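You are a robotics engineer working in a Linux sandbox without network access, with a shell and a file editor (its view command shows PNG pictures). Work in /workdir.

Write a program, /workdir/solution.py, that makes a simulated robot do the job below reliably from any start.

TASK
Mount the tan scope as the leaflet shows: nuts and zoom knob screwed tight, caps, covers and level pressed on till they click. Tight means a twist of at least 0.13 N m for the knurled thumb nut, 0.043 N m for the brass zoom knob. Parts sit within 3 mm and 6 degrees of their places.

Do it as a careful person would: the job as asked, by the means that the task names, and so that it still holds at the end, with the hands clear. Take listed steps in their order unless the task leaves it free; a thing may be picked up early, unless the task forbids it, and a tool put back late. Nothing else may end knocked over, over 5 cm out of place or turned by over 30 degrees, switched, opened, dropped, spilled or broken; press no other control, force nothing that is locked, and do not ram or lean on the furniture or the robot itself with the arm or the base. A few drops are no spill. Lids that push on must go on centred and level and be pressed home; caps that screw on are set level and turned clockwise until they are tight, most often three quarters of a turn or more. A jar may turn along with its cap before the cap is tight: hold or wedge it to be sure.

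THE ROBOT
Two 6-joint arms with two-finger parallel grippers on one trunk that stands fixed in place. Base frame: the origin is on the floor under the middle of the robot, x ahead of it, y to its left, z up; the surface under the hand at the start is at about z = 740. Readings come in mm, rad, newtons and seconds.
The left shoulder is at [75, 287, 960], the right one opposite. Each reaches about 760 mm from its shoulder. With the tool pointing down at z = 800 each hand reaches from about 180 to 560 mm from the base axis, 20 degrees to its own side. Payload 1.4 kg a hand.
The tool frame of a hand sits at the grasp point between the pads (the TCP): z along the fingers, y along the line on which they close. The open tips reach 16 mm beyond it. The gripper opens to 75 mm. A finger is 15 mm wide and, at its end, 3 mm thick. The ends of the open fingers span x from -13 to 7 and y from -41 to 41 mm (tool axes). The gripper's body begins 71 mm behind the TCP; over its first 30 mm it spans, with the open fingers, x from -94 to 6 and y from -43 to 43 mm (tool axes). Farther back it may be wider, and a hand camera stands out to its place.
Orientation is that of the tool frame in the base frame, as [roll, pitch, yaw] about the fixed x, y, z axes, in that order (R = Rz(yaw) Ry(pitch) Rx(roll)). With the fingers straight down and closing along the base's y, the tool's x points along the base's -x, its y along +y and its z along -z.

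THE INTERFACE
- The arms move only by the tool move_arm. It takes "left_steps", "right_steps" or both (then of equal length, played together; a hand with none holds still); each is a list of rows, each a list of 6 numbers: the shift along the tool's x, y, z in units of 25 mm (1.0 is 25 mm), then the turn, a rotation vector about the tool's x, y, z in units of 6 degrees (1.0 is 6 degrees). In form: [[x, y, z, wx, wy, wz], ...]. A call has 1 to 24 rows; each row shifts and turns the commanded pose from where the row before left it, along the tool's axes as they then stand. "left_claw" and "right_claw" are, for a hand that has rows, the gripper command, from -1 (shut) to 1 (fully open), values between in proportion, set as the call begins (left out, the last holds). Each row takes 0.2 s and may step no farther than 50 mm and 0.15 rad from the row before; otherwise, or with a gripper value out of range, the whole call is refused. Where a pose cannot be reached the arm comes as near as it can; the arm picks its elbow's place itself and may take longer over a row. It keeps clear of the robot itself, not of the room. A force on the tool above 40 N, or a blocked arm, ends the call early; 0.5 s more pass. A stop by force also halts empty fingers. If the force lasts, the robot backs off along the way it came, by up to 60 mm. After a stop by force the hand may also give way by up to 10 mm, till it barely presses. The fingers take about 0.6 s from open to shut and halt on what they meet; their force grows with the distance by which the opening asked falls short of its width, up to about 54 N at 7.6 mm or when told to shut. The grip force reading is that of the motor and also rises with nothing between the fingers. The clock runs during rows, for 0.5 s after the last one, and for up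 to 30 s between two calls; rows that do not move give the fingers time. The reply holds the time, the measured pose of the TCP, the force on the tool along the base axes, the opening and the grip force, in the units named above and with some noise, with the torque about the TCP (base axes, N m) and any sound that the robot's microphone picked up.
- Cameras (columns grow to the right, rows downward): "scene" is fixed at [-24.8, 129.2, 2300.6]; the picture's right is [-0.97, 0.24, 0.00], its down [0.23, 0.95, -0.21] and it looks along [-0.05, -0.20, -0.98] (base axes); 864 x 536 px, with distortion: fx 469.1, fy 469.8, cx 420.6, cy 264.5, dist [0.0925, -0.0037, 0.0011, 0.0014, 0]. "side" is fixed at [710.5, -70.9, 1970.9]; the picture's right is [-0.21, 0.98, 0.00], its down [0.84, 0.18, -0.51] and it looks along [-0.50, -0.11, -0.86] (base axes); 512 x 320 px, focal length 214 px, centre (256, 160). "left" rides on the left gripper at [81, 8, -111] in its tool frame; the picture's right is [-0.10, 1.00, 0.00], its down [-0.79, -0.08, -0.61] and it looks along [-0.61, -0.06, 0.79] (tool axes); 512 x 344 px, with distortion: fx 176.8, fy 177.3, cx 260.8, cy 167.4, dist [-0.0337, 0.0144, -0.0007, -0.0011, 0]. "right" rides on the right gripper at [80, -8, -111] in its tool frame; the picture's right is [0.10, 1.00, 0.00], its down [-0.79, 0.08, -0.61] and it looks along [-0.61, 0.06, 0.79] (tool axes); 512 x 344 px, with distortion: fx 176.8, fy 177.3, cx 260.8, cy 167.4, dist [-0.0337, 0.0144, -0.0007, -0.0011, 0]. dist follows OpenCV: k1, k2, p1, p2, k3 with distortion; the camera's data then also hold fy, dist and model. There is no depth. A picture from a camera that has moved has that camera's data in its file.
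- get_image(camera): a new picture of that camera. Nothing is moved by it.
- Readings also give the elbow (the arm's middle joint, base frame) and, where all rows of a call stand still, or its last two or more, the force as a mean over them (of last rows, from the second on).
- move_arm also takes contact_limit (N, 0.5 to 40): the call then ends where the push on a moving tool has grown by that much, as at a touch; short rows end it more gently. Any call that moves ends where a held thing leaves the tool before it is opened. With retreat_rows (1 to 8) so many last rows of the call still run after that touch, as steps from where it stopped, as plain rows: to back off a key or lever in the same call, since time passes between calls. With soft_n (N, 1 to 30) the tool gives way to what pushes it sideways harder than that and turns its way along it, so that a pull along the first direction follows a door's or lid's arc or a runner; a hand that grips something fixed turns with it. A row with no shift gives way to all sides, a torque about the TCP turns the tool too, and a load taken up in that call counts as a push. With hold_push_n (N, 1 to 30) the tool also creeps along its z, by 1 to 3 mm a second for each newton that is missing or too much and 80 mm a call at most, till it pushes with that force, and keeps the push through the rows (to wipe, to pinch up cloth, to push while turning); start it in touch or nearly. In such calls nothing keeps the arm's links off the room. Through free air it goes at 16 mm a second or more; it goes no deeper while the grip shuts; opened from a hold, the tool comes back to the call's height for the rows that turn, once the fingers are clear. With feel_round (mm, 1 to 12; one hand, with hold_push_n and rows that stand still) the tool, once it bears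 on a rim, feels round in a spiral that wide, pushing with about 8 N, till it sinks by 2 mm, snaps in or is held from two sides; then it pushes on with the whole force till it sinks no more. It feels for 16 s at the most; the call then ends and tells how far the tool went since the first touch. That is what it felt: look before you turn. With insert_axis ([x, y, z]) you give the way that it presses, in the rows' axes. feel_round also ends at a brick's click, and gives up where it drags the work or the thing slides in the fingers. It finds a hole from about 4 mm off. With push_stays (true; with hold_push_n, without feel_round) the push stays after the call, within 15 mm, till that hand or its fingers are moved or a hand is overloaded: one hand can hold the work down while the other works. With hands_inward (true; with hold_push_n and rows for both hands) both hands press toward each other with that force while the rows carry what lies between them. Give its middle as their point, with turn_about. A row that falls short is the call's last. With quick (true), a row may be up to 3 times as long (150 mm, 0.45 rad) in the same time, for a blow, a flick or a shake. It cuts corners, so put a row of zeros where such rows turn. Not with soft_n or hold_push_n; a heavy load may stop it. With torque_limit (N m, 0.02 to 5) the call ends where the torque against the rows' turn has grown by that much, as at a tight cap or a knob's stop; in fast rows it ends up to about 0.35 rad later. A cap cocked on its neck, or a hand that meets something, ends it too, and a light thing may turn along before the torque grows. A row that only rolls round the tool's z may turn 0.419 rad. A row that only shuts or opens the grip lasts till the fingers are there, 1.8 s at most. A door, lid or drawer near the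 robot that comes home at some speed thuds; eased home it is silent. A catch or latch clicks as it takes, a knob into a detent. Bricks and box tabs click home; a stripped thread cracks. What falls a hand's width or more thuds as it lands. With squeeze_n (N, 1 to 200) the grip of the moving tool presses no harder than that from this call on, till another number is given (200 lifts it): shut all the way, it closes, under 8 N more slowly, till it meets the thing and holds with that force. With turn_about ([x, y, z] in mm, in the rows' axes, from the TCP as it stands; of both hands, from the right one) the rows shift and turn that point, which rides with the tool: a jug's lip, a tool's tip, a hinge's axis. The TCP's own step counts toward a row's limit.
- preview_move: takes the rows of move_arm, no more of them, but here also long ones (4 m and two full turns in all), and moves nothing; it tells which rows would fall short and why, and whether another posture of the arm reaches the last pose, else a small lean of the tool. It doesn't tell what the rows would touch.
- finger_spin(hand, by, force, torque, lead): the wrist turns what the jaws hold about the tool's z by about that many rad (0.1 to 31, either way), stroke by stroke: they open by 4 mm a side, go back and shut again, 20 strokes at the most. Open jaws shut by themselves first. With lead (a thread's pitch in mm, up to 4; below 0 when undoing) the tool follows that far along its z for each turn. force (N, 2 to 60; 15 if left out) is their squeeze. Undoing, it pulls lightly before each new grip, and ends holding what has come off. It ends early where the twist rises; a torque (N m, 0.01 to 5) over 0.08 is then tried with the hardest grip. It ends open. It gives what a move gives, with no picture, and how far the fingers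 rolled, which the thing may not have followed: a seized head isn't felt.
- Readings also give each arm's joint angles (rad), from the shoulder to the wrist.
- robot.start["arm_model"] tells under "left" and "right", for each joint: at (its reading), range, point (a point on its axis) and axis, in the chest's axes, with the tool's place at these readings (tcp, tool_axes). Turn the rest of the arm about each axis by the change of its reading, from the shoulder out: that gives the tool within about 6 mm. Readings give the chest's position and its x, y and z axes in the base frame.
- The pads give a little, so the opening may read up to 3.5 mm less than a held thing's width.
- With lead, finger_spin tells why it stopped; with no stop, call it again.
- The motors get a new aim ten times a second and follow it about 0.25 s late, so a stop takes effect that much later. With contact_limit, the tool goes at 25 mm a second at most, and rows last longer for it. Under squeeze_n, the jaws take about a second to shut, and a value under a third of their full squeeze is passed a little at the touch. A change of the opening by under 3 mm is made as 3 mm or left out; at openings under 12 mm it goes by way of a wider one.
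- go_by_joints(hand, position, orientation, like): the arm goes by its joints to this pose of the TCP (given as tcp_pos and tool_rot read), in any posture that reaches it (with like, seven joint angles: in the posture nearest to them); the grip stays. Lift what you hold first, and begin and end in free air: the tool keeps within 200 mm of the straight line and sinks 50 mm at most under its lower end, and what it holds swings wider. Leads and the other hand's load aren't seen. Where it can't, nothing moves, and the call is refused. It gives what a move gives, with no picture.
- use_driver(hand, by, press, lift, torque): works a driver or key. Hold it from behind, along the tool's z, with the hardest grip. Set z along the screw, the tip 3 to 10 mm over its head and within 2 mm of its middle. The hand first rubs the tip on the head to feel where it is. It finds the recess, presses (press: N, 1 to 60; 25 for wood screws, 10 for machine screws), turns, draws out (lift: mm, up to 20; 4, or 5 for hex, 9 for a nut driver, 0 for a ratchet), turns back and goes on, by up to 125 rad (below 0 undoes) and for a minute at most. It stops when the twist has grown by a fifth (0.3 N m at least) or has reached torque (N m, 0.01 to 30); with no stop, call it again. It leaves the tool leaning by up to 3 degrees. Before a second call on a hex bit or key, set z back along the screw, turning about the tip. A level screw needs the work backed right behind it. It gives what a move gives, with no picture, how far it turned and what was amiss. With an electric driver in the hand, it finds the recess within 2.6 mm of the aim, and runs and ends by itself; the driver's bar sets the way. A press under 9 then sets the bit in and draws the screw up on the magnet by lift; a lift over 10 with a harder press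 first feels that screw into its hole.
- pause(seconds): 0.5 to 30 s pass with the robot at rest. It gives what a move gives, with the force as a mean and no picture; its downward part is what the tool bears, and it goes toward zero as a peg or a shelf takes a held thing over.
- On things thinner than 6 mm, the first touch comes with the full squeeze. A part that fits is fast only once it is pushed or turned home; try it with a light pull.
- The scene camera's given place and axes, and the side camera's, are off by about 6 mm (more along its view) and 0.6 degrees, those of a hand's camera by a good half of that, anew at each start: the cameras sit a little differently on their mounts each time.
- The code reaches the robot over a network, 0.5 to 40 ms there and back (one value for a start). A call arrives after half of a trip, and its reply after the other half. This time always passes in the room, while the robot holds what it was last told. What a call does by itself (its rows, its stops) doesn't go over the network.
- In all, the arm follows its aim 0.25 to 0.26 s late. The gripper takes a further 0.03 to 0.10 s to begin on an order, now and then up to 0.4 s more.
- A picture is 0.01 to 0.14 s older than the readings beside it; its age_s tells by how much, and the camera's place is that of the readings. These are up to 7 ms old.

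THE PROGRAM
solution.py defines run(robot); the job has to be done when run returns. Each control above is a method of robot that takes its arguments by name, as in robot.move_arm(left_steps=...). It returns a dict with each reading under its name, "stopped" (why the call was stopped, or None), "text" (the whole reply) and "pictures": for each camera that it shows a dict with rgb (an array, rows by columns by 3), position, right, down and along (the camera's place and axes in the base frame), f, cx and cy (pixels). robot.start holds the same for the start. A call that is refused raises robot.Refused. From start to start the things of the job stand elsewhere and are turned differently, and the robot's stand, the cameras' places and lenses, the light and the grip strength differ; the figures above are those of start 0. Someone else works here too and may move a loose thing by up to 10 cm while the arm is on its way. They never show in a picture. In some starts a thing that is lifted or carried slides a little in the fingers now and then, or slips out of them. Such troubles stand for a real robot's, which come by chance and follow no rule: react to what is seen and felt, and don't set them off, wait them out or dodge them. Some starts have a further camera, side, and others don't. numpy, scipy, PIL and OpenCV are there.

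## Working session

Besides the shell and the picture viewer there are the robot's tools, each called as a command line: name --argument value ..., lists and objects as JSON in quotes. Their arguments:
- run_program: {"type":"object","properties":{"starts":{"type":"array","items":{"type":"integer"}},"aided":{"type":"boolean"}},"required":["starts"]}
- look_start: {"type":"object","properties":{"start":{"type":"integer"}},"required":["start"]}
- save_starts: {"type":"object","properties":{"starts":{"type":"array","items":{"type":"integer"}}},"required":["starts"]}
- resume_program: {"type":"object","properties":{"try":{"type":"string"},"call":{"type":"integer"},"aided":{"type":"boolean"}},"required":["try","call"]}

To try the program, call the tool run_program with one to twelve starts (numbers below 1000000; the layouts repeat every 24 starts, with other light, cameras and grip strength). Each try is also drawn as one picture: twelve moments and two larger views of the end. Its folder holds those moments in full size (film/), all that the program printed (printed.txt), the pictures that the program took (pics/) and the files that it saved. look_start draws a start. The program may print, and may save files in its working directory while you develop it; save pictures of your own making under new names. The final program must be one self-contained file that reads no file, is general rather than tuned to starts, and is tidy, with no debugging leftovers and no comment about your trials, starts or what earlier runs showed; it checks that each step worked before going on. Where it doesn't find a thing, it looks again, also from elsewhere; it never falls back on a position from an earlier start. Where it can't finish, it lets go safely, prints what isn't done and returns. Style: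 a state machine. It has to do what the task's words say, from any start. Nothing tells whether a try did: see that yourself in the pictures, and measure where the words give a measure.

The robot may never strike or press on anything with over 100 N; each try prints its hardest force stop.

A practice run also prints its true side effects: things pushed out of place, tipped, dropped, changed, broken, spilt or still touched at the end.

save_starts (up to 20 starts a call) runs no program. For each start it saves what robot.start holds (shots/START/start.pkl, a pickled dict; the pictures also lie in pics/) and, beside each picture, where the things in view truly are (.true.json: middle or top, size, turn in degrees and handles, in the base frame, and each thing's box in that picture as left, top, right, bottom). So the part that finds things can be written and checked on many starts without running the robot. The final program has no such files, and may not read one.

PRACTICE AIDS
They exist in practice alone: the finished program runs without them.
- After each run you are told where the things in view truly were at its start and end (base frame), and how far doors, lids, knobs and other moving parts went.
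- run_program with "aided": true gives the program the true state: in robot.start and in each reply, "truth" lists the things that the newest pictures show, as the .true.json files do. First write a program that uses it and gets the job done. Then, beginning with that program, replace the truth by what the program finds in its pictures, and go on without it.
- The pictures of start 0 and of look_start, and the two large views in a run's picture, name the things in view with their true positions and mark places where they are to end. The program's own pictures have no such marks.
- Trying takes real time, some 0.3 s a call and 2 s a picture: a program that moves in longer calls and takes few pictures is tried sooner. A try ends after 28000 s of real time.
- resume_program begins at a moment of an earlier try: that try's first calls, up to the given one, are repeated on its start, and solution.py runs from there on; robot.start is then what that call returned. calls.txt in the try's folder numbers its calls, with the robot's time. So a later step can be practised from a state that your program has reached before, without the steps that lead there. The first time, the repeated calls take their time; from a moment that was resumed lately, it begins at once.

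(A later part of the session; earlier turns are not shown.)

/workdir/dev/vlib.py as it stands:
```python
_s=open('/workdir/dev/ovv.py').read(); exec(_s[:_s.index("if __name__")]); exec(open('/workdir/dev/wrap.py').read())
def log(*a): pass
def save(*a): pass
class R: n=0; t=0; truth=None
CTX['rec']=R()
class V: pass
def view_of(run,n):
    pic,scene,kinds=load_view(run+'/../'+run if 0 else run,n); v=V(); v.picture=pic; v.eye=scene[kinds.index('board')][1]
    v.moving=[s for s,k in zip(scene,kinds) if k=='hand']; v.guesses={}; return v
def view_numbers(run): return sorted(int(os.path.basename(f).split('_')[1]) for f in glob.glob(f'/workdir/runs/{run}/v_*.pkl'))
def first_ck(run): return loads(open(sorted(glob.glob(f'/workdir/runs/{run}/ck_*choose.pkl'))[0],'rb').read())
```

```bash
cd /workdir; cat src/m_job.py
```

```text
# ---------------------------------------------------------------------------
# The job
# ---------------------------------------------------------------------------

# Places in the board's frame to look at.
OVERVIEWS = [(x, y, 0) for y in (230, -230) for x in (-70, 110)]
CLOSE_VIEWS = [(x, y, 0) for y in (-370, -80, 80, 370) for x in (170, 20, -130)]
MOST_TROUBLES = 10


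class Job:
    """The state machine: each state is a method that gives the next one."""

    def __init__(self, robot):
        self.robot, self.world = robot, World(robot)
        self.todo, self.mounted = list(STEPS), {}
        self.views, self.found_again, self.cleared, self.layings = [], [], [], []
        self.arm = self.world.arms[0]
        self.part = self.move = self.descent = self.drop = self.brace = None
        self.troubles = self.inspections = 0

    def run(self, state=None):
        state = state or self.find_board
        while state and self.troubles < MOST_TROUBLES + 6:
            try:
                state = state()
            except (Trouble, self.robot.Refused) as trouble:
                print("Trouble:", trouble)
                self.troubles += 1
                self.arm.mishaps.append(self.arm.tool)
                state = self.recover if self.troubles < MOST_TROUBLES + 3 else self.finish
        for step in self.todo:
            print("Not done:", step.name)

    # Helpers

    @property
    def helper(self):
        return self.world.other(self.arm)

    def host_of(self, step):
        return self.world.jig if step.host == "jig" else self.world.part(step.host)

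    def seat_of(self, step):
        """Where a step's part is to go, once its host has been mounted."""
        before = [other for other in self.todo if other.kind == step.host]
        return (self.seat_of(before[0]) if before else self.host_of(step).pose) @ step.seat

    def to_come(self, steps):
        """The shapes and poses that some steps will add to the work."""
        return [(SHAPES[step.kind], self.seat_of(step)) for step in steps]

    def loose_parts(self):
        return [part for part in self.world.parts if part.found and part not in self.mounted.values()]

    def ways(self, part):
        return [(arm, grip) for arm in self.world.arms for grip in grips_of(part.kind)]

    def sweep(self, arm, tool, opening=None):
        try:
            path = route(self.world, arm, tool, arm.hand.opening if opening is None else opening)
            if len(path) > 1 and not arm.sweep(path, opening=opening):
                raise Trouble("the %s arm was stopped on its way" % arm.side)
        except Trouble:
            if not arm.held or arm.grips():
                arm.mishaps.append(tool)
            raise

    def park(self, arm):
        tool = pose((270, 450 * arm.sign, 1010), hand_axes(20 * arm.sign, 10))
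        try:
            if arm.miss(tool) > 50:
                self.sweep(arm, tool)
        except Trouble:
            self.retreat(arm)
            self.sweep(arm, tool)

    def travel(self, arm, tool, opening=None):
        """Parks the other arm and takes this one to a pose."""
        self.arm = arm
        self.park(self.helper)
        self.sweep(arm, tool, opening)

    def retreat(self, arm):
        """Draws an empty hand back along its fingers, or else upward."""
        ways = [arm.tool @ pose((0, 0, -BACK_OFF)), shifted(arm.tool, BACK_OFF * Z)]
        costs = reach_cost(arm, np.array(ways)) + crowding(arm, np.array(ways), arm.hand.opening)
        arm.glide(ways[int(np.isinf(costs[0]))], 8)

    def dismiss_helper(self):
        if self.brace:
            self.brace.lift()
        self.brace = None
        self.park(self.helper)

    def view_of(self, points, distance, watch=(), across=None):
        """A view of some points, as a list: it is empty where no hand can get there."""
        found = vantage(self.world, self.world.arms, points, distance, watch, across)
        if not found:
            return []
        self.travel(*found, WIDEST)
        return [self.world.look(self.arm, watch)]

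    def view_of_place(self, place, distance):
        return self.view_of(apply(self.world.board.pose, [place]) + 10 * Z, distance)

    def sight_of(self, arm, part):
        return unit(apply(part.pose, part.mesh.centre) - arm.camera.pose[:3, 3])

    def grip_tool(self, back):
        take = self.move.take
        frame = self.part.mesh.nearest_spin(self.part.pose, take.frame)
        return frame @ inverse(take.frame) @ take.tool @ pose((0, 0, -back))

    def held_grip(self):
        """The planned grip, with the part as it really sits in the fingers."""
        grip = self.move.grip
        return Grip(inverse(self.part.local), grip.point, grip.width, play=grip.opening - grip.width)

    def leave_part(self, host, local, spread):
        self.arm.part_with()
        self.descent = None
        self.part.set(host, local, spread)
        self.retreat(self.arm)

    def lose(self, part):
        part.hand_to(self.world.board)
        part.found = False
        self.mounted = {step: other for step, other in self.mounted.items() if other is not part}

    def is_at(self, part, frame):
        return norm(part.pose[:3, 3] - frame[:3, 3]) < 2.4 and part.mesh.turn_between(part.pose, frame) < 5

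    # Finding things

    def find_board(self):
        world = self.world
        pictures = [Picture(self.robot.start["pictures"][arm.side]) for arm in world.arms]
        for lean in (0, 15, -15, 0):
            if world.locate_board(pictures):
                for arm, picture in zip(world.arms, pictures):
                    world.look(arm, picture=picture)
                return self.search
            for arm in world.arms:
                arm.sweep(joint_path([arm.links.joints, arm.joints_for(pose((300, 190 * arm.sign, 1080), hand_axes(0, lean)))]))
            pictures = [arm.picture() for arm in world.arms]
        print("The work board is nowhere to be seen.")
        return None

    def searches(self):
        """Ever more views: of a lost part's place from two sides, of the whole board, and of its parts from close by."""
        world, views, self.views = self.world, self.views, []
        lost = [part for part in world.missing() if part.parent]
        if len(lost) == 1:
            marks = marks_of(lost[0].mesh, lost[0].pose)
            marks[:, 2] -= max(marks[:, 2].min() - world.board.pose[2, 3] - 10, 0) * (lost[0].kind != "scope")
            views += self.view_of(marks, 230)
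            views += self.view_of(marks, 230, across=unit(marks.mean(0) - self.arm.camera.pose[:3, 3]))
            if self.troubles < 3:
                yield views
        views = views[-2:] + [view for place in OVERVIEWS for view in self.view_of_place(place, 280)]
        yield views
        close = []
        for place in CLOSE_VIEWS:
            close = close[-1:] + self.view_of_place(place, 220)
            yield close + sorted(views, key=lambda view: norm(inverse(view.eye)[:3, 3] - place))[:2]

    def search(self):
        world = self.world
        before = {part: world.on_board(part) for part in world.missing() if part.parent}
        if not any(discover(world, views) for views in self.searches()):
            print("Not found:", ", ".join(part.kind for part in world.missing()))
            self.troubles += 3
        self.found_again = [part for part, local in before.items()
                            if part.found and norm(world.on_board(part)[:3, 3] - local[:3, 3]) < 6]
        return self.choose

    # Planning

    def choose(self):
        if self.troubles >= MOST_TROUBLES:
            return self.finish
        if not self.todo:
            return self.inspect
        step = self.todo[0]
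        if step in self.mounted:
            return self.tighten
        if not any(part.kind == step.kind for part in self.loose_parts()):
            return self.search
        plan = step.kind == "scope" and self.plan_clearing() or self.plan_step(step)
        if not plan:
            for part in self.loose_parts():
                part.found = part.kind != step.kind
            raise Trouble("no way to take the %s to its place" % step.kind)
        self.part, self.move = plan
        return self.approach

    def stops_for(self, part):
        """Free places for a part that the finished work leaves free too."""
        steps = [step for step in self.todo if step.kind != part.kind and step.kind in ("scope", "big cover", "small cover")]
        return free_sites(self.world, part, Clearance(self.world, [part], self.to_come(steps * (part.kind != "scope"))))

    def plan_step(self, step):
        """A part and a move for a step. One that lies awkwardly is first laid down somewhere better."""
        plan, bound = None, 30.0
        parts = [part for part in self.loose_parts() if part.kind == step.kind]
        seats = {part: Seat(Clearance(self.world, [part]), step, self.seat_of(step)) for part in parts}
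        for layings, bearable in enumerate((0, 16 if step.kind == "scope" else 9, 29)):
            for part, seat in seats.items():
                if bound > bearable and self.layings.count(part) + layings < 7:
                    source, stops = Source(seat.clearance, part, askew=layings > 0), layings and self.stops_for(part)
                    move = plan_moves(self.ways(part), source, seat, bound if plan else 30 + 10 * layings, stops or (), layings)
                    if move:
                        plan, bound = (part, move), move.cost
        return plan

    def plan_clearing(self):
        """A part and a move for it, if it would be hard to get at when its turn comes."""
        world, scope = self.world, self.world.part("scope")
        for part in self.loose_parts():
            if part is not scope and part not in self.cleared + self.layings:
                own = next(step for step in self.todo if step.kind == part.kind)
                later = Clearance(world, [part, scope], self.to_come(self.todo[:self.todo.index(own)]))
                ways, source = self.ways(part), Source(Clearance(world, [part]), part, askew=True)
                cost = least_cost(ways, Source(later, part, askew=True), 30)
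                if cost > 6 and least_cost(ways, source, 30) < cost - 3:
                    move = plan_moves(ways, source, Seat(later, own, self.seat_of(own)), 35, self.stops_for(part), 1)
                    if move:
                        return part, move
                self.cleared.append(part)
        return None

    # Taking a part

    def approach(self):
        world, part, arm = self.world, self.part, self.move.arm
        planned = world.on_board(part)
        self.travel(arm, self.grip_tool(BACK_OFF), self.move.grip.opening)
        view = world.look(arm, [part])
        there, self.found_again = part in self.found_again or confirm(world, view, part), []
        now = world.on_board(part)
        if there and norm(now[:3, 3] - planned[:3, 3]) < 4 and part.mesh.turn_between(now, planned) < 9:
            return self.grasp
        self.troubles += 0.5
        if there:
            return self.choose
        self.views, part.found = [view], False
        return self.search

    def grasp(self):
        world, part, arm, grip = self.world, self.part, self.arm, self.move.grip
        arm.settle(self.grip_tool(13), 3, 2)
        world.look(arm, [part])
        arm.glide(self.grip_tool(0), 6)
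        if arm.miss(self.grip_tool(0)) > 6 or arm.settle(self.grip_tool(0)) > 4:
            part.found = False
            raise Trouble("the fingers can't get round the %s" % part.kind)
        if not -4 < arm.fingers(0, squeeze_n=200) - grip.width < 2.5:
            part.found = False
            raise Trouble("the fingers missed the %s" % part.kind)
        arm.pick_up(part, grip)
        arm.glide(shifted(arm.tool, BACK_OFF * Z), 8)
        if not arm.grips():
            raise Trouble("the %s slipped out" % part.kind)
        world.look(arm)
        return self.carry if isinstance(self.move.site, Seat) else self.set_aside

    def set_aside(self):
        """Lays the held part down on a free spot."""
        world, part, arm, grip = self.world, self.part, self.arm, self.held_grip()
        stance = not isinstance(self.move.site, Seat) and self.move.site.stance(arm, grip)
        if not stance:
            stances = [site.stance(arm, grip) for site in self.stops_for(part)]
            stance = min(filter(None, stances), key=lambda stance: stance.cost, default=self.move.take)
        descent = Descent(world, arm, world.board, stance.frame, Z, 15 if part.kind == "scope" else 3)
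        self.travel(arm, descent.tool(BACK_OFF))
        self.descent = descent
        descent.look()
        descent.hover(descent.entry + 7)
        descent.slide(-8)
        descent.relax()
        arm.fingers(self.move.grip.opening)
        self.leave_part(world.board, descent.rest, LYING)
        self.layings.append(part)
        view = world.look(arm, [part])
        if confirm(world, view, part):
            return self.choose
        self.views, part.found = [view], False
        return self.search

    # Mounting it

    def carry(self):
        world, arm, step = self.world, self.arm, self.todo[0]
        seat = self.seat_of(step)
        site = Seat(Clearance(world, [self.part]), step, seat)
        stance = site.stance(arm, self.held_grip())
        if not stance:
            if travel_between(self.part.local, inverse(self.move.grip.local)) > 15 or arm.mishaps:
                return self.set_aside
            site, stance = self.move.site, self.move.leave
        self.drop = site.drop_of(stance)
        frame = self.part.mesh.nearest_spin(seat, stance.frame)
        descent = Descent(world, arm, self.host_of(step), frame, seat[:3, 2], step.entry)
        self.travel(arm, descent.tool(step.entry + 15))
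        self.descent = descent
        descent.look()
        return self.assist

    def assist(self):
        """The free hand holds the work down where it could slide, and else watches from another side."""
        world, step, helper = self.world, self.todo[0], self.helper
        home = self.descent.tool(self.drop)
        others = [self.arm.balls_at(tool, self.move.grip.opening) for tool in [home] + self.move.site.passages(home)]
        for _ in range(3):
            try:
                tool = step.braces and brace_pose(world, helper, apply(world.jig.pose, step.braces), others)
                if isinstance(tool, np.ndarray):
                    self.sweep(helper, shifted(tool, BACK_OFF * Z), 0)
                    self.brace = Brace(world, helper, tool)
                    self.brace.bear_down()
                    break
                seated = (self.part.mesh, home @ self.part.local)
                found = vantage(world, [helper], marks_of(*seated), 210, [self.part],
                                self.sight_of(self.arm, self.part), others, [seated])
                if found:
                    self.sweep(*found, WIDEST)
                    self.descent.eyes.append(helper)
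                break
            except Trouble as trouble:
                print("Trouble:", trouble)
                helper.mishaps.append(helper.tool)
                self.dismiss_helper()
        return self.insert

    def insert(self):
        step, descent = self.todo[0], self.descent
        for aim in [np.zeros(2)] * 3 + SPIRAL[:8]:
            if norm(aim) < step.play - 0.4:
                descent.hover(step.entry + 5, aim)
                if descent.enter(step, self.drop):
                    return self.release
        raise Trouble("the %s doesn't go on" % step.name)

    def release(self):
        """Lets go. A part that hasn't been felt to hold has to be seen in its place."""
        step, part, descent = self.todo[0], self.part, self.descent
        host, local = descent.host, descent.rest @ pose((0, 0, self.drop if step.thread else 0))
        descent.let_go(self.move.grip.opening)
        self.leave_part(host, local, spreads(1.5, 2.5))
        views = [self.world.look(arm, [part]) for arm in descent.eyes]
        self.dismiss_helper()
        if not (step.snaps or step.twist):
            if not any(view.fits[part].good for view in views):
                views += self.view_of(marks_of(part.mesh, part.pose), 200, [part])
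            if not any(view.fits[part].good for view in views) or not self.is_at(part, host.pose @ local):
                self.views = views[-1:]
                self.lose(part)
                raise Trouble("the %s doesn't sit right" % step.name)
        self.mounted[step] = part
        if step.kind != "scope":
            part.set(host, local, spreads(0.5, 1))
        return self.tighten if step.thread else self.next_step

    def tighten(self):
        world, step = self.world, self.todo[0]
        self.part = self.mounted[step]
        turning = Turning(world, self.part, self.host_of(step), step)
        arm = turning.arm
        self.travel(arm, turning.tool(turning.yaw, BACK_OFF), turning.grip.opening)
        world.look(arm)
        arm.settle(turning.tool(turning.yaw, 18), 3, 2)
        world.look(arm)
        arm.glide(turning.tool(turning.yaw), 6)
        arm.settle(turning.tool(turning.yaw))
        turning.tighten()
        return self.next_step

    def next_step(self):
        self.todo.pop(0)
        self.troubles = 0
        for arm in self.world.arms:
            arm.mishaps.clear()
        return self.choose

    # Ending, and mending

    def inspect(self):
        """Looks the work over from both ends. A part that has come off is put on again."""
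        self.inspections += 1
        views = []
        for end in (1, -1):
            marks = apply(self.world.jig.pose, [(0, 60 * end, 100), (0, 150 * end, 90)])
            views += self.view_of(marks, 220, list(self.mounted.values()))
        for step, part in list(self.mounted.items()):
            fits = [view.fits[part] for view in views if view.fits[part].amount > 40]
            if step.snaps and fits and max(fit.share for fit in fits) < 0.15:
                self.lose(part)
                self.todo.append(step)
            elif not self.is_at(part, self.seat_of(step)):
                print("Seems out of place:", step.name)
        return self.choose if self.todo and self.inspections < 3 else self.finish

    def recover(self):
        """Gets the hands clear, and goes on from what can be seen and felt."""
        world, arm, descent = self.world, self.arm, self.descent
        self.descent = None
        if arm.held and arm.grips():
            if descent:
                descent.withdraw()
            self.dismiss_helper()
            return self.set_aside
        if arm.held:
            # What falls may knock other parts about.
            for part in [part for part in self.loose_parts() if part is arm.held or arm.held.kind == "scope"]:
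                self.lose(part)
            arm.part_with()
        for part in world.missing():
            if part.parent:
                self.lose(part)
        arm.command = arm.links.reading
        arm.fingers(min(arm.hand.opening + 12, WIDEST))
        self.retreat(arm)
        world.look(arm)
        self.dismiss_helper()
        return self.search if world.missing() and self.troubles < MOST_TROUBLES else self.choose

    def finish(self):
        """Sets down whatever is still held, and parks both arms."""
        if self.arm.held:
            self.arm.glide(shifted(self.arm.tool, Z * (TABLE_TOP - self.arm.tool[2, 3])), contact_limit=8)
            self.arm.fingers(self.move.grip.opening)
            self.leave_part(self.world.board, self.world.on_board(self.part), PROPPED)
        self.dismiss_helper()
        self.park(self.arm)


def run(robot):
    Job(robot).run()
```

```bash
cd /workdir; cat dev/t28.py; cat dev/wrap.py; cat dev/harness.py; cat dev/f.sh
```

```text
exec(open('/workdir/dev/vlib.py').read())
for d in sys.argv[1:]:
    f=sorted(glob.glob(d+'/ck_*choose.pkl'))[-2]; j=loads(open(f,'rb').read()); w=j.world; step=j.todo[0]
    for part in j.loose_parts():
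        if part.kind!=step.kind: continue
        L=w.on_board(part); print(d,step.name,'board',w.board.pose[:3,3].round(),'at',L[:3,3].round(),L[:3,2])
        print('  near',[(p.kind,w.on_board(p)[:3,3].round()) for p in w.parts if p is not part and norm(p.pose[:3,3]-part.pose[:3,3])<90])
        cl=Clearance(w,[part]); src=Source(cl,part,True); S=Seat(cl,step,j.seat_of(step))
        print('  takes',sum(bool(src.stance(*y)) for y in j.ways(part)),'reachable',sum(src.least(*y)<20 for y in j.ways(part)),'gives',sum(bool(S.stance(*y)) for y in j.ways(part)))
        R=[]
        for a,g in j.ways(part):
            fr,tools,costs=src.options(a,g)
            for i in np.flatnonzero(costs<20):
                ps=[tools[i]]+src.passages(tools[i]); gaps=np.min([cl.gaps(g.hulls,t,8*HULL_MARGINS)/HULL_MARGINS for t in ps],0)
                R.append((round(gaps.min(),1),int(gaps.argmin()),a.side,g.width,g.opening,round(costs[i],1),crowding(a,np.array(ps),g.opening).max().round(1),round(cl.overhang(ps[0])),tools[i][:3,2],tools[i][:3,0]))
        for r in sorted(R,key=lambda r:-r[0])[:5]: print('   ',*r)
# dev wrapper: logs everything the job does
RESUME=None
def HOOK(j): pass
def sid(): return int(os.getcwd().split('start')[-1].split('_')[0])
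CTX={}
def truth_near(w,part):
    rec=w.arms[0].robot; T=rec.truth or []
    B=[t for t in T if t['name']=='green work board']
    if B: CTX['B']=np.array([*B[0]['centre'][:2],752.]); CTX['Byaw']=B[0]['yaw']
    if 'B' not in CTX or not T: return ''
    c=apply(w.on_board(part),part.mesh.centre)
    ts=sorted([t for t in T if TN.get(t['name'])==part.kind or part.kind=='jig' and 'jig' in t['name']],key=lambda t:norm(np.array(t['centre'])-CTX['B']-c))
    return 'bel %s'%c.round(1)+(' true %s y%d t%d'%((np.array(ts[0]['centre'])-CTX['B']).astype(int),ts[0]['yaw'],ts[0]['tilt']) if ts else '')
def wrap(cls,name,after=None,before=None):
    f=getattr(cls,name) if cls else globals()[name]
    @functools.wraps(f)
    def g(*a,**k):
        b=before(*a,**k) if before else None; t=time.process_time(); r=f(*a,**k)
        if after: after(r,b,time.process_time()-t,*a,**k)
        return r
    if cls: setattr(cls,name,g)
    else: globals()[name]=g
def a_look(view,T0,dt,w,arm,watch=(),picture=None):
    n=arm.robot.n
    log('   look',n,arm.side,tw(twist_between(T0,inverse(w.board.pose)@arm.tool)),fitstr(view.fits),'jig',tw(twist_between(pose(),w.jig.local)),'%.1fs'%dt)
    if arm.held: log('    held',tw(twist_between(inverse(CTX['job'].move.grip.local),arm.held.local)),truth_near(w,arm.held))
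    open(f'v_{n:04d}_{arm.side}.pkl','wb').write(dumps(([(b.kind,inverse(arm.camera.pose)@b.pose) for b in w.bodies()],[a.hand.opening for a in w.arms],arm.gain)))
wrap(World,'look',a_look,lambda w,arm,*a,**k:inverse(w.board.pose)@arm.tool)
def a_send(r,b,dt,arm,rows,opening=None,**k):
    extra=[l for l in arm.robot.last['text'].split('\n') if l and not l.startswith(('left','right','time_s','chest','stopped'))]
    if arm.stopped or extra: log('   !',arm.robot.n,arm.side,(arm.stopped or '')[:110],extra)
    if opening is not None and len(rows)<3: log('   fingers',arm.robot.n,opening,'->',arm.hand.opening,arm.robot.last[arm.side+'_gripper_force'])
wrap(Arm,'send',a_send)
def force(arm): return np.array(arm.robot.last[arm.side+'_contact_force'])
def a_settle(r,n,dt,arm,tool,*a): log('   settle %.1f in %d'%(r,arm.robot.n-n),'trim',tw(arm.trim))
wrap(Arm,'settle',a_settle,lambda arm,*a:arm.robot.n)
def a_cmd(r,b,dt,d,h,f=0):
    e=twist_between(d.tool(h),d.arm.tool)
    log('   cmd',d.arm.robot.n,'h %.1f f %d'%(h,f),'off',d.offset.round(1),'rot',(e[3:]/DEG).round(1),'F',(force(d.arm)@d.host.pose[:3,:3]@d.axes).round(0),truth_near(d.world,d.part))
wrap(Descent,'command',a_cmd)
wrap(Descent,'enter',lambda r,b,dt,d,step,drop:log('  ENTER',step.name,r,'aim',b,'h %.1f'%d.height),lambda d,*a:d.offset_at(d.line)[:2].round(1))
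def a_stroke(r,b,dt,t,firm,look): log('   stroke',t.arm.robot.n,'firm' if firm else '','stop' if r[0] else '','%.0f'%r[1],'sum %.2f'%(t.turned/360),'off',tw(twist_between(t.tool(t.yaw),t.arm.tool)),truth_near(t.world,t.part))
wrap(Turning,'stroke',a_stroke)
wrap(Turning,'__init__',lambda r,b,dt,t,*a:log('  turning',t.arm.side,t.first,t.last,'lean %.0f'%angle_between(t.grip.local[:3,2],-Z),'%.1fs'%dt))
def sg(s): return '%s %s tilt %.0f q%.2f s%.2f m%.0f%s'%(s.kind,apply(s.local,SHAPES[s.kind].centre).round(),angle_between(s.local[:3,2],Z),s.quality,s.share,s.merit,'*'*int(s.convincing))
def a_judge(r,b,dt,s,*a):
    if CTX.get('conf'): log('    judge',sg(s))
wrap(Sighting,'__init__',a_judge)
def a_conf(r,b,dt,w,view,part): CTX['conf']=0; log('  confirm',part.kind,r,part.found,truth_near(w,part),'%.1fs'%dt)
wrap(None,'confirm',a_conf,lambda *a:CTX.update(conf=1))
def a_disc(r,parts,dt,w,views):
    log('  discover',len(views),r,[p.kind for p in parts if not p.found],'%.1fs'%dt,'|',audit(w,alltruth(sid())) if len(parts)>11 else [truth_near(w,p) for p in parts if p.found])
wrap(None,'discover',a_disc,lambda w,v:w.missing())
def a_vant(r,b,dt,w,arms,pts,*a,**k): log('   vantage',r and (r[0].side,r[1][:3,3].round(),r[1][:3,2]),'%.1fs'%dt)
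wrap(None,'vantage',a_vant)
def a_bp(r,b,dt,w,arm,*a): log('  brace_pose',arm.side,None if r is None else (apply(inverse(w.jig.pose),r[:3,3]).round(),r[:3,2],r[:3,0]),'%.1fs'%dt)
wrap(None,'brace_pose',a_bp)
def a_bear(r,b,dt,br): log('  braced',tw(twist_between(br.tool(0),br.arm.tool)),'F',force(br.arm))
wrap(Brace,'bear_down',a_bear)
def a_route(r,b,dt,w,arm,*a):
    if dt>1: log('   route %.1fs'%dt,len(r))
wrap(None,'route',a_route)
def a_choose(r,b,dt,j):
    if r.__name__=='approach':
        m=j.move; log('  plan',j.part.kind,j.world.on_board(j.part)[:3,3].round(),m.arm.side,type(m.site).__name__,'cost %.1f (%.1f %.1f %.1f)'%(m.cost,m.grip.cost,m.take.cost,m.leave.cost),'w',m.grip.width,'take z,x',m.take.tool[:3,2],m.take.tool[:3,0],'leave',m.leave.tool[:3,2],m.leave.tool[:3,0],'%.1fs'%dt)
wrap(Job,'choose',a_choose)
def a_rel(r,b,dt,j):
    p=j.part; log('  released',p.kind,truth_near(j.world,p))
wrap(Job,'release',a_rel)
def a_isat(r,b,dt,j,p,frame): log('  is_at',p.kind,r,apply(inverse(frame),p.pose[:3,3]).round(1),'%.1f'%p.mesh.turn_between(p.pose,frame))
wrap(Job,'is_at',a_isat)
def a_tight(r,b,dt,j):
    s=j.todo[0]; p=j.mounted[s]; log('  tightened',apply(inverse(j.seat_of(s)),p.pose[:3,3]).round(1),truth_near(j.world,p))
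wrap(Job,'tighten',a_tight)
def state_logger(name):
    f=getattr(Job,name)
    @functools.wraps(f)
    def g(j):
        CTX['state']=name; rec=j.robot; log('STATE',name,j.todo[0].name if j.todo else '-','call',rec.n,'t %.0f'%rec.t,'cpu %.0f'%time.process_time())
        if name in('choose','carry','tighten','assist','insert','inspect','search','recover'): save(j,name)
        try: return f(j)
        except Exception as e:
            log('TROUBLE' if isinstance(e,Trouble) else 'CRASH '+traceback.format_exc(),name,e); raise
    setattr(Job,name,g)
for _n in 'find_board search choose approach grasp set_aside carry assist insert release tighten inspect recover finish'.split():
    if hasattr(Job,_n): state_logger(_n)
class _P(_P):
    def persistent_id(s,o):
        if isinstance(o,Step): return ('step',STEPS.index(o))
        if isinstance(o,Rec): return ('rec',)
        if isinstance(o,(Mesh,)): return next((('mesh',k) for k,m in SHAPES.items() if m is o),None)
        return super().persistent_id(o)
    def reducer_override(s,o):
        if isinstance(o,Site):
            d=dict(vars(o)); d['leasts']={}; d['stances']={}; return (object.__new__,(type(o),),d)
        return NotImplemented
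class _U(_U):
    def persistent_load(s,p):
        if isinstance(p,str): return globals()[p]
        return STEPS[p[1]] if p[0]=='step' else SHAPES[p[1]] if p[0]=='mesh' else CTX.get('rec')
def save(j,name): open(f'ck_{j.robot.n:04d}_{name}.pkl','wb').write(dumps(j))
def load_ck(run,n):
    f=sorted(glob.glob(f'/workdir/runs/{run}/ck_{n:04d}_*.pkl'))[0]
    return loads(open(f,'rb').read()),f.split(f'ck_{n:04d}_')[1][:-4]
def run(robot):
    if RESUME:
        CTX['rec']=rec=Rec(robot,RESUME[1]); rec.last=robot.start; j,state=load_ck(*RESUME); CTX['job']=j
        j.run(getattr(j,HOOK(j) or state))
    else:
        rec=Rec(robot); CTX['job']=j=Job(rec); j.run()
    log('END',[s.name for s in j.todo],'t %.0f'%rec.t,'calls',rec.n,'cpu %.0f'%time.process_time())
    log('RSS',__import__('resource').getrusage(0).ru_maxrss//1024)
# development harness: logging, checkpoints, truth helpers
import pickle, sys, time, os, json, glob, traceback
np.set_printoptions(precision=2, suppress=True, linewidth=200)
LOGF=None
def log(*a):
    global LOGF
    if LOGF is None: LOGF=open('log.txt','a')
    print(*a,file=LOGF,flush=True)
class Rec:
    "wraps the robot: counts and stores calls"
    def __init__(s,robot,n=0): s.r=robot; s.start=robot.start; s.Refused=robot.Refused; s.n=n; s.truth=robot.start.get('truth'); s.f=open('calls.pkl','ab'); s.t=robot.start.get('time_s',0); s.put('start',{},robot.start)
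    def put(s,name,kw,d):
        d=dict(d)
        if name=='start' and 'pictures' in d: d['pictures']={k:v for k,v in d['pictures'].items() if k in('left','right')}
        elif d.get('pictures'): d['pictures']={k:{a:b for a,b in v.items() if a!='rgb'} for k,v in d['pictures'].items()}
        pickle.dump((s.n,name,kw,d),s.f); s.f.flush()
    def __getattr__(s,name):
        if name.startswith('__'): raise AttributeError(name)
        def call(**kw):
            s.n+=1; d=getattr(s.r,name)(**kw); s.put(name,kw,d); s.t=d.get('time_s',s.t)
            if d.get('truth'): s.truth=d['truth']
            if 'time_s' in d: s.last=d
            return d
        return call
    def __reduce__(s): return (int,(s.n,))
def calls(run):
    f=open(f'/workdir/runs/{run}/calls.pkl','rb'); out=[]
    while True:
        try: out.append(pickle.load(f))
        except EOFError: return out
import io
class _P(pickle.Pickler):
    def persistent_id(s,o):
        if isinstance(o,type) and o.__name__ in globals() and globals()[o.__name__] is o and o.__module__==__name__: return o.__name__
class _U(pickle.Unpickler):
    def persistent_load(s,p): return globals()[p]
def dumps(o): b=io.BytesIO(); _P(b).dump(o); return b.getvalue()
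def loads(b): return _U(io.BytesIO(b)).load()
def checkpoint(rec,obj,tag):
    open(f'ck_{tag}.pkl','wb').write(dumps((rec.n,obj))); log('CK',tag,'call',rec.n,'t',rec.t)
def restore(robot,run,tag):
    n,obj=loads(open(glob.glob(f'/workdir/runs/{run}*/ck_{tag}.pkl')[0],'rb').read())
    rec=Rec(robot,n); w=getattr(obj,'world',obj)
    for a in w.arms: a.robot=rec
    return rec,obj
TN={'tan scope':'scope','plain ring strap':'plain strap','ring strap with red seat':'red strap','knurled thumb nut':'nut','red spirit level':'level','brass zoom knob':'knob','large turret cap':'large cap','small turret cap':'small cap','big lens cover':'big cover','small lens cover':'small cover'}
def alltruth(start):
    seen={}
    for f in glob.glob(f'/workdir/shots/{start%24}/pics/*.true.json'):
        for t in json.load(open(f))['things']: seen[(t['name'],tuple(t['centre']))]=t
    return [seen[k] for k in sorted(seen)]
def truth_pose(t):
    n,c,yaw=TN.get(t['name']),np.array(t['centre']),t['yaw']
    if n=='scope': return pose([c[0]+.3,c[1]+.3,786.4])
    if n in('plain strap','red strap','level') and t['tilt']>60: return pose(c,rot(Z,yaw+90)@rot(X,90))@pose(-SHAPES[n].centre)
    if n=='large cap' and t['tilt']>60: return pose(c,rot(Z,yaw)@rot(X,90))
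    if n=='plain strap': return pose(c-[0,0,10],rot(Z,yaw+90))
    if n=='red strap': return pose(c-[0,0,13.3],rot(Z,yaw+90))
    if n=='level': return pose(c-[0,0,9.3],rot(Z,yaw+90))
    if n in('knob','large cap'): return pose(c)
    if n=='small cap': return pose(c,rot(Y,-90))
    if n=='big cover': return pose(c,rot(X,90))
    if n=='small cover': return pose(c,rot(X,-90))
    if n=='nut': return pose(c+[0,0,.3],rot(Z,yaw+90)@rot(Y,90))
def seed(w,things):
    B=[t for t in things if t['name']=='green work board'][0]['centre']
    w.board.set(None,pose([B[0],B[1],752]),spreads((3,3,.5),.05))
    for t in things:
        k=TN.get(t['name'])
        if k:
            p=next(p for p in w.parts if p.kind==k and not p.found); p.found=True
            p.set(w.board,inverse(w.board.pose)@truth_pose(t),spreads((1,1,.3),(.5,.5,2)))
def overlay(w,arm,pic,sc=2,crop=(0,0,512,250),g=.7):
    sn=w.scene(arm); E=Edges(pic,sn,[i for i,b in enumerate(w.bodies()) if b.kind!='table'],3,1.5 if sc>2 else 2.5)
    im=(255*(pic.rgb[crop[1]:crop[3],crop[0]:crop[2],::-1]/255)**g).astype(np.uint8); im=cv2.resize(im,None,fx=sc,fy=sc,interpolation=cv2.INTER_CUBIC)
    if len(E.flat):
        m,c=E.match(np.zeros(len(E.flat)),1.5)
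        for p,cc,mm in zip((pic.pixels(E.flat)-crop[:2]+.5)*sc-.5,c,m): cv2.circle(im,(int(round(p[0])),int(round(p[1]))),0 if sc<4 else 1,(0,255,0) if cc>.3 and abs(mm)<.7 else (0,0,255),-1)
    return im[::-1,::-1].copy()
def grid(ims,cols,out='/tmp/m.png'):
    while len(ims)%cols: ims.append(ims[0]*0)
    cv2.imwrite(out,np.vstack([np.hstack(ims[i:i+cols]) for i in range(0,len(ims),cols)]))
def fitstr(fits): return ' '.join(f'{b.kind}:{f.share:.2f}/{f.amount:.0f}' for b,f in fits.items() if f.amount>0)
def tw(t): return '[%.1f %.1f %.1f|%.1f %.1f %.1f]'%(*t[:3],*(t[3:]/DEG))
def audit(w,T,B=None):
    "compare found parts with truth things"
    if B is None: B=np.array([t['centre'] for t in T if t['name']=='green work board'][0],float); B[2]=752
    out=[]; used=set()
    for p in w.resting():
        L=w.on_board(p); c=apply(L,p.mesh.centre)
        ts=sorted([t for t in T if TN.get(t['name'])==p.kind],key=lambda t:norm(np.array(t['centre'])-B-c))
        d=norm(np.array(ts[0]['centre'])-B-c) if ts else 999; tilt=angle_between(L[:3,2],Z)
        if d>7 or (p.kind!='scope' and abs(tilt-ts[0]['tilt'])>14): out.append('BAD %s at %s d%.0f tilt %.0f/%s'%(p.kind,c.round(),d,tilt,ts and ts[0]['tilt']))
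        if d<25: used.add(id(ts[0]))
    out+=['miss %s%s'%(TN[t['name']],(np.array(t['centre'])-B)[:2].astype(int)) for t in T if t['name'] in TN and id(t) not in used]
    return '; '.join(out)
#!/bin/bash
# f.sh RUN from to [width] [filter]
awk -v a=$2 -v b=$3 '/^ +(cmd|look|!|fingers|stroke) /{c=$2} /^STATE/{for(i=1;i<=NF;i++) if($i=="call") c=$(i+1)} c>=a && c<=b' /workdir/runs/$1/log.txt | sed -E 's/ (stands|board|knob|plain strap|red strap):[0-9.]+\/[0-9]+//g; s/array//g; s/ +/ /g; s/\[ /[/g; s/ \]/]/g' | grep -E "${5:-.}" | cut -c1-${4:-190}
```

```bash
cd /workdir; export OMP_NUM_THREADS=1; ls /tmp/fake_start15 | tail -5; python3 dev/t28.py /tmp/fake_start15 2>&1 | cut -c1-220; cat dev/t29.py; cat src/c_shapes.py
```

```text
v_0959_left.pkl
v_0961_left.pkl
v_0964_right.pkl
v_0966_right.pkl
v_0969_right.pkl
/tmp/fake_start15 level board [ 430. -130.  752.] at [ 178. -106.   -4.] [-0.45  0.9  -0.  ]
  near []
  takes 0 reachable 0 gives 10
exec(open('/workdir/dev/vlib.py').read())
for d in sys.argv[1:]:
    f=sorted(glob.glob(d+'/ck_*choose.pkl'))[-2]; j=loads(open(f,'rb').read()); w=j.world; step=j.todo[0]
    part=[p for p in j.loose_parts() if p.kind==step.kind][0]
    cl=Clearance(w,[part]); src=Source(cl,part,True); R=[]
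    for a,g in j.ways(part):
        fr,tools,costs=src.tools(g); re=reach_cost(a,np.concatenate([tools]+src.passages(tools))).reshape(3,-1); fl=cl.over_floor(g.corners,tools).min(1)
        for i in np.flatnonzero((re[0]<20)&(fl>-6)):
            ps=[tools[i]]+src.passages(tools[i]); gaps=np.min([cl.gaps(g.hulls,t,8*HULL_MARGINS)/HULL_MARGINS for t in ps],0)
            R.append((round(gaps.min(),1),int(gaps.argmin()),a.side,g.width,g.opening,g.cost,re[:,i].round(1),round(fl[i],1),tools[i][:3,2],tools[i][:3,0]))
    print(d,len(R))
    for r in sorted(R,key=lambda r:-r[0])[:9]: print('   ',*r)
# ---------------------------------------------------------------------------
# The things of the job. The board's frame has its origin on the board's top
# under the middle of the jig; a part goes onto its seat along its own -z.
# ---------------------------------------------------------------------------

BOARD_HALF = np.array([155.0, 430.0])
BOARD_THICKNESS = 12.0
BOARD_RIM = np.array([(x * BOARD_HALF[0], y * BOARD_HALF[1], 0) for side in (-1, 1) for along in np.linspace(-1, 1, 300)
                      for x, y in ((side, along), (along, side))])
PLATE_HALF, PLATE_TOP = (45.0, 100.0), 13.8
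AXIS_HEIGHT = 60.0
SADDLE_TOP = 59.3
STUD_X, STUD_Y, STUD_TOP = 29.0, 52.0, 75.0
EAR = 6.9
SEAT_TOP = 27.0
BOSS_Y, BOSS_TOP = 92.4, 29.3
ALONG_Y = rot(X, -90)
ROUND = 36


def span(middle, half):
    return middle - half, middle + half


def spot(radius, x, y, z):
    """The dark mouth of a hole."""
    return rod(radius, z - 0.3, z + 0.05, "hole", 16).at((x, y, 0))


def table_shape():
    """The table's top, and a strip of the dark floor that shows beyond its edges."""
    return Mesh([block((-193, 700), (-508, 900), (-32, -BOARD_THICKNESS), "table", quiet=True),
                 block((-218, 700), (-530, 900), (-32, -BOARD_THICKNESS - 1), "black", quiet=True)])


def board_shape():
    xs, ys = span(0, BOARD_HALF[0]), span(0, BOARD_HALF[1])
    return Mesh([block(xs, ys, (-BOARD_THICKNESS, -0.1), "wood", quiet=True),
                 block(xs, ys, (-0.2, 0), "green"),
                 block((-152, -136.3), (-416.7, -305.3), (-0.1, 0.1), "label")])


def stands_shape():
    """The pegs, blocks and cradle that the parts are laid out on."""
    solids = [rod(2.1, 0, 11.7, "wood", 10).at((x, y, 0)) for x in (-70.4, -10.1) for y in (-230.4, -285.4)]
    solids += [block(span(-20, 11.8), span(-370, 11.8), (0, 14), "wood"),
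               block(span(101.2, 14.6), span(-371.2, 8.7), (0, 12), "wood"),
               block(span(110, 17), span(215, 11.5), (0, 16), "wood", quiet=True)]
    for place, yaw, offset in (((-74, -164, 0), 0, 19.3), ((-59, 364, 0), 0, 18), ((-70, 281, 0), 90, 14)):
        solids += [block(span(x, 3.5), span(0, 11), (0, 5), "wood", quiet=True).at(place, rot(Z, yaw))
                   for x in (-offset, offset)]
    fork = [(-23.4, 0), (23.4, 0), (23.4, 30.3), (15.3, 30.3), (15.3, 19), (-15.3, 19), (-15.3, 30.3), (-23.4, 30.3)]
    solids += [prism(fork, *span(y, 7.8), "wood", quiet=True).at((110, 0, 0)) for y in (153.4, 273.7)]
    return Mesh(solids)


def jig_shape():
    solids = [block(span(0, PLATE_HALF[0]), span(0, PLATE_HALF[1]), (0, PLATE_TOP), "plate"),
              block((-43, -25), (-70, 0), (13.7, 13.9), "label"),
              block(span(0, 10.5), span(0, 84), (PLATE_TOP, 22), "steel", quiet=True),
              block(span(0, 16.8), span(0, 63.7), (18.3, 39.6), "black")]
    dip = math.asin((AXIS_HEIGHT - SADDLE_TOP) / 15.2)
    saddle = ([(-36, 37), (36, 37), (36, SADDLE_TOP)] + arc(15.2, -dip, dip - math.pi, AXIS_HEIGHT)
              + [(-36, SADDLE_TOP)])
    for y in (-STUD_Y, STUD_Y):
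        solids.append(prism(saddle, *span(y, 9.9), "black"))
        solids += [rod(2.4, SADDLE_TOP, STUD_TOP, "steel", 12).at((x, y, 0)) for x in (-STUD_X, STUD_X)]
    return Mesh(solids)


def scope_shape():
    outline = [((0, -154), "hole"), ((23, -154), "hole"), ((23, -161.8), "black"), ((25.7, -161.8), "black"),
               ((25.7, -151.6), "tan"), ((25.7, -120.7), "tan"), ((15, -77.9), "tan"), ((15, 72.1), "tan"),
               ((20.9, 80.9), "tan"), ((20.9, 84.3), "black"), ((22.3, 84.3), "black"), ((22.3, 100.4), "black"),
               ((20.9, 100.4), "tan"), ((20.9, 151.9), "black"), ((20.9, 162.2), "black"),
               ((17.5, 162.2), "hole"), ((17.5, 156), "hole"), ((0, 156), "hole")]
    points, materials = zip(*outline)
    return Mesh([lathe(points, materials, 28).at(rotation=ALONG_Y),
                 block(span(0, 18.2), span(0, 19.4), span(0, 17.8), "tan"),
                 rod(11, 17.8, 32.6, "brass"),
                 rod(8.8, 18.2, 30.2, "brass").at(rotation=rot(Y, -90)),
                 rod(5.6, 21, BOSS_TOP, "tan", 16).at((0, BOSS_Y, 0)),
                 spot(2.2, 0, BOSS_Y, BOSS_TOP)])


def strap_shape(with_seat):
    inner, outer = math.asin(0.5 / 15.4), math.asin((EAR + 0.5) / 20.6)
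    outline = ([(-35.8, 0)] + arc(15.4, math.pi - inner, inner, -0.5) + [(35.8, 0), (35.8, EAR)]
               + arc(20.6, outer, math.pi - outer, -0.5) + [(-35.8, EAR)])
    solids = [prism(outline, -9.8, 9.8, "black")] + [spot(2.7, x, 0, EAR) for x in (-STUD_X, STUD_X)]
    if with_seat:
        solids += [block(span(0, 10.8), span(0, 9.8), (19, SEAT_TOP), "red"), spot(3.5, 0, 0, SEAT_TOP)]
    return Mesh(solids, 2)


def nut_shape():
    profile = [(0, -14.4), (2.5, -14.5), (5.4, -14.5), (5.4, 3), (10.2, 3), (10.2, 14.5), (0, 14.5)]
    return Mesh([lathe(profile, ["hole"] + ["steel"] * 5, 20)], ROUND, swell=0.8)


def knob_shape():
    profile = [(0, -17), (1.9, -17), (1.9, -8), (4.6, -8), (4.6, 0), (7, 0), (7, 17), (0, 17)]
    return Mesh([lathe(profile, ["steel"] * 2 + ["brass"] * 5, 20)], ROUND)


def level_shape():
    return Mesh([block(span(0, 14.6), span(0, 7.6), (8, 19.7), "red"),
                 block(span(0, 11), span(0, 3.3), (18.7, 20.1), "lime"),
                 rod(3, 0, 8, "black", 12)], 2)


def cup_shape(radius, height, bore, material):
    top = height / 2
    return Mesh([lathe([(0, top - 2.5), (bore, top - 2.5), (bore, -top), (radius, -top), (radius, top), (0, top)],
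                       material, 28)], ROUND)


# Sections of one finger: z, x from and to, y from and to, counted from the pad.
FINGER = [(-58, -92, 6, 2, 24), (-42, -55, 6, 1.6, 20), (-11.3, -28.4, 6, 0.7, 7.3), (14.7, -5.6, 6, -0.1, 2.6)]
PALM = (-94, 7), (-65, 65), (-200, -55)


@functools.lru_cache(maxsize=8)
def hand_shape(opening):
    half = opening / 2
    return Mesh([loft([(z, a, b, half + c, half + d) for z, a, b, c, d in FINGER], "finger"),
                 loft([(z, a, b, -half - d, -half - c) for z, a, b, c, d in FINGER], "finger"),
                 block(*PALM, "finger", quiet=True)])


# How many times more room than a fingertip each of the hand's hulls should have.
HULL_MARGINS = np.array([1.5, 1.5, 1.5, 1.5, 1, 1, 2.5, 2.5, 2.5, 2.5])


@functools.lru_cache(maxsize=None)
def hand_hulls(narrow, wide):
    """The room that the fingers sweep between two openings; the palm, the wrist and the camera on its stalk."""
    rings = [box_corners((a, b), (narrow / 2 + c, wide / 2 + d), [z]) for z, a, b, c, d in FINGER]
    fingers = [Hull(np.vstack(pair) * (1, side, 1)) for pair in zip(rings, rings[1:]) for side in (1, -1)]
    camera = [(x, y, z) for x, z in ((70, -118), (93, -100), (110, -123), (87, -142)) for y in (-26, 26)]
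    return fingers + [Hull(box_corners(PALM[0], PALM[1], (-100, -55))),
                      Hull(box_corners((-100, 12), (-56, 56), (-215, -100))),
                      Hull(camera), Hull(box_corners((0, 85), (-22, 22), (-150, -108)))]


SHAPES = {
    "table": table_shape(),
    "board": board_shape(),
    "stands": stands_shape(),
    "jig": jig_shape(),
    "scope": scope_shape(),
    "red strap": strap_shape(True),
    "plain strap": strap_shape(False),
    "nut": nut_shape(),
    "knob": knob_shape(),
    "large cap": cup_shape(16.9, 20, 12, "black"),
    "small cap": cup_shape(14, 19.4, 9.5, "black"),
    "big cover": cup_shape(29, 17.4, 26, "orange"),
    "small cover": cup_shape(23.6, 17.4, 21, "orange"),
    "level": level_shape(),
}
```

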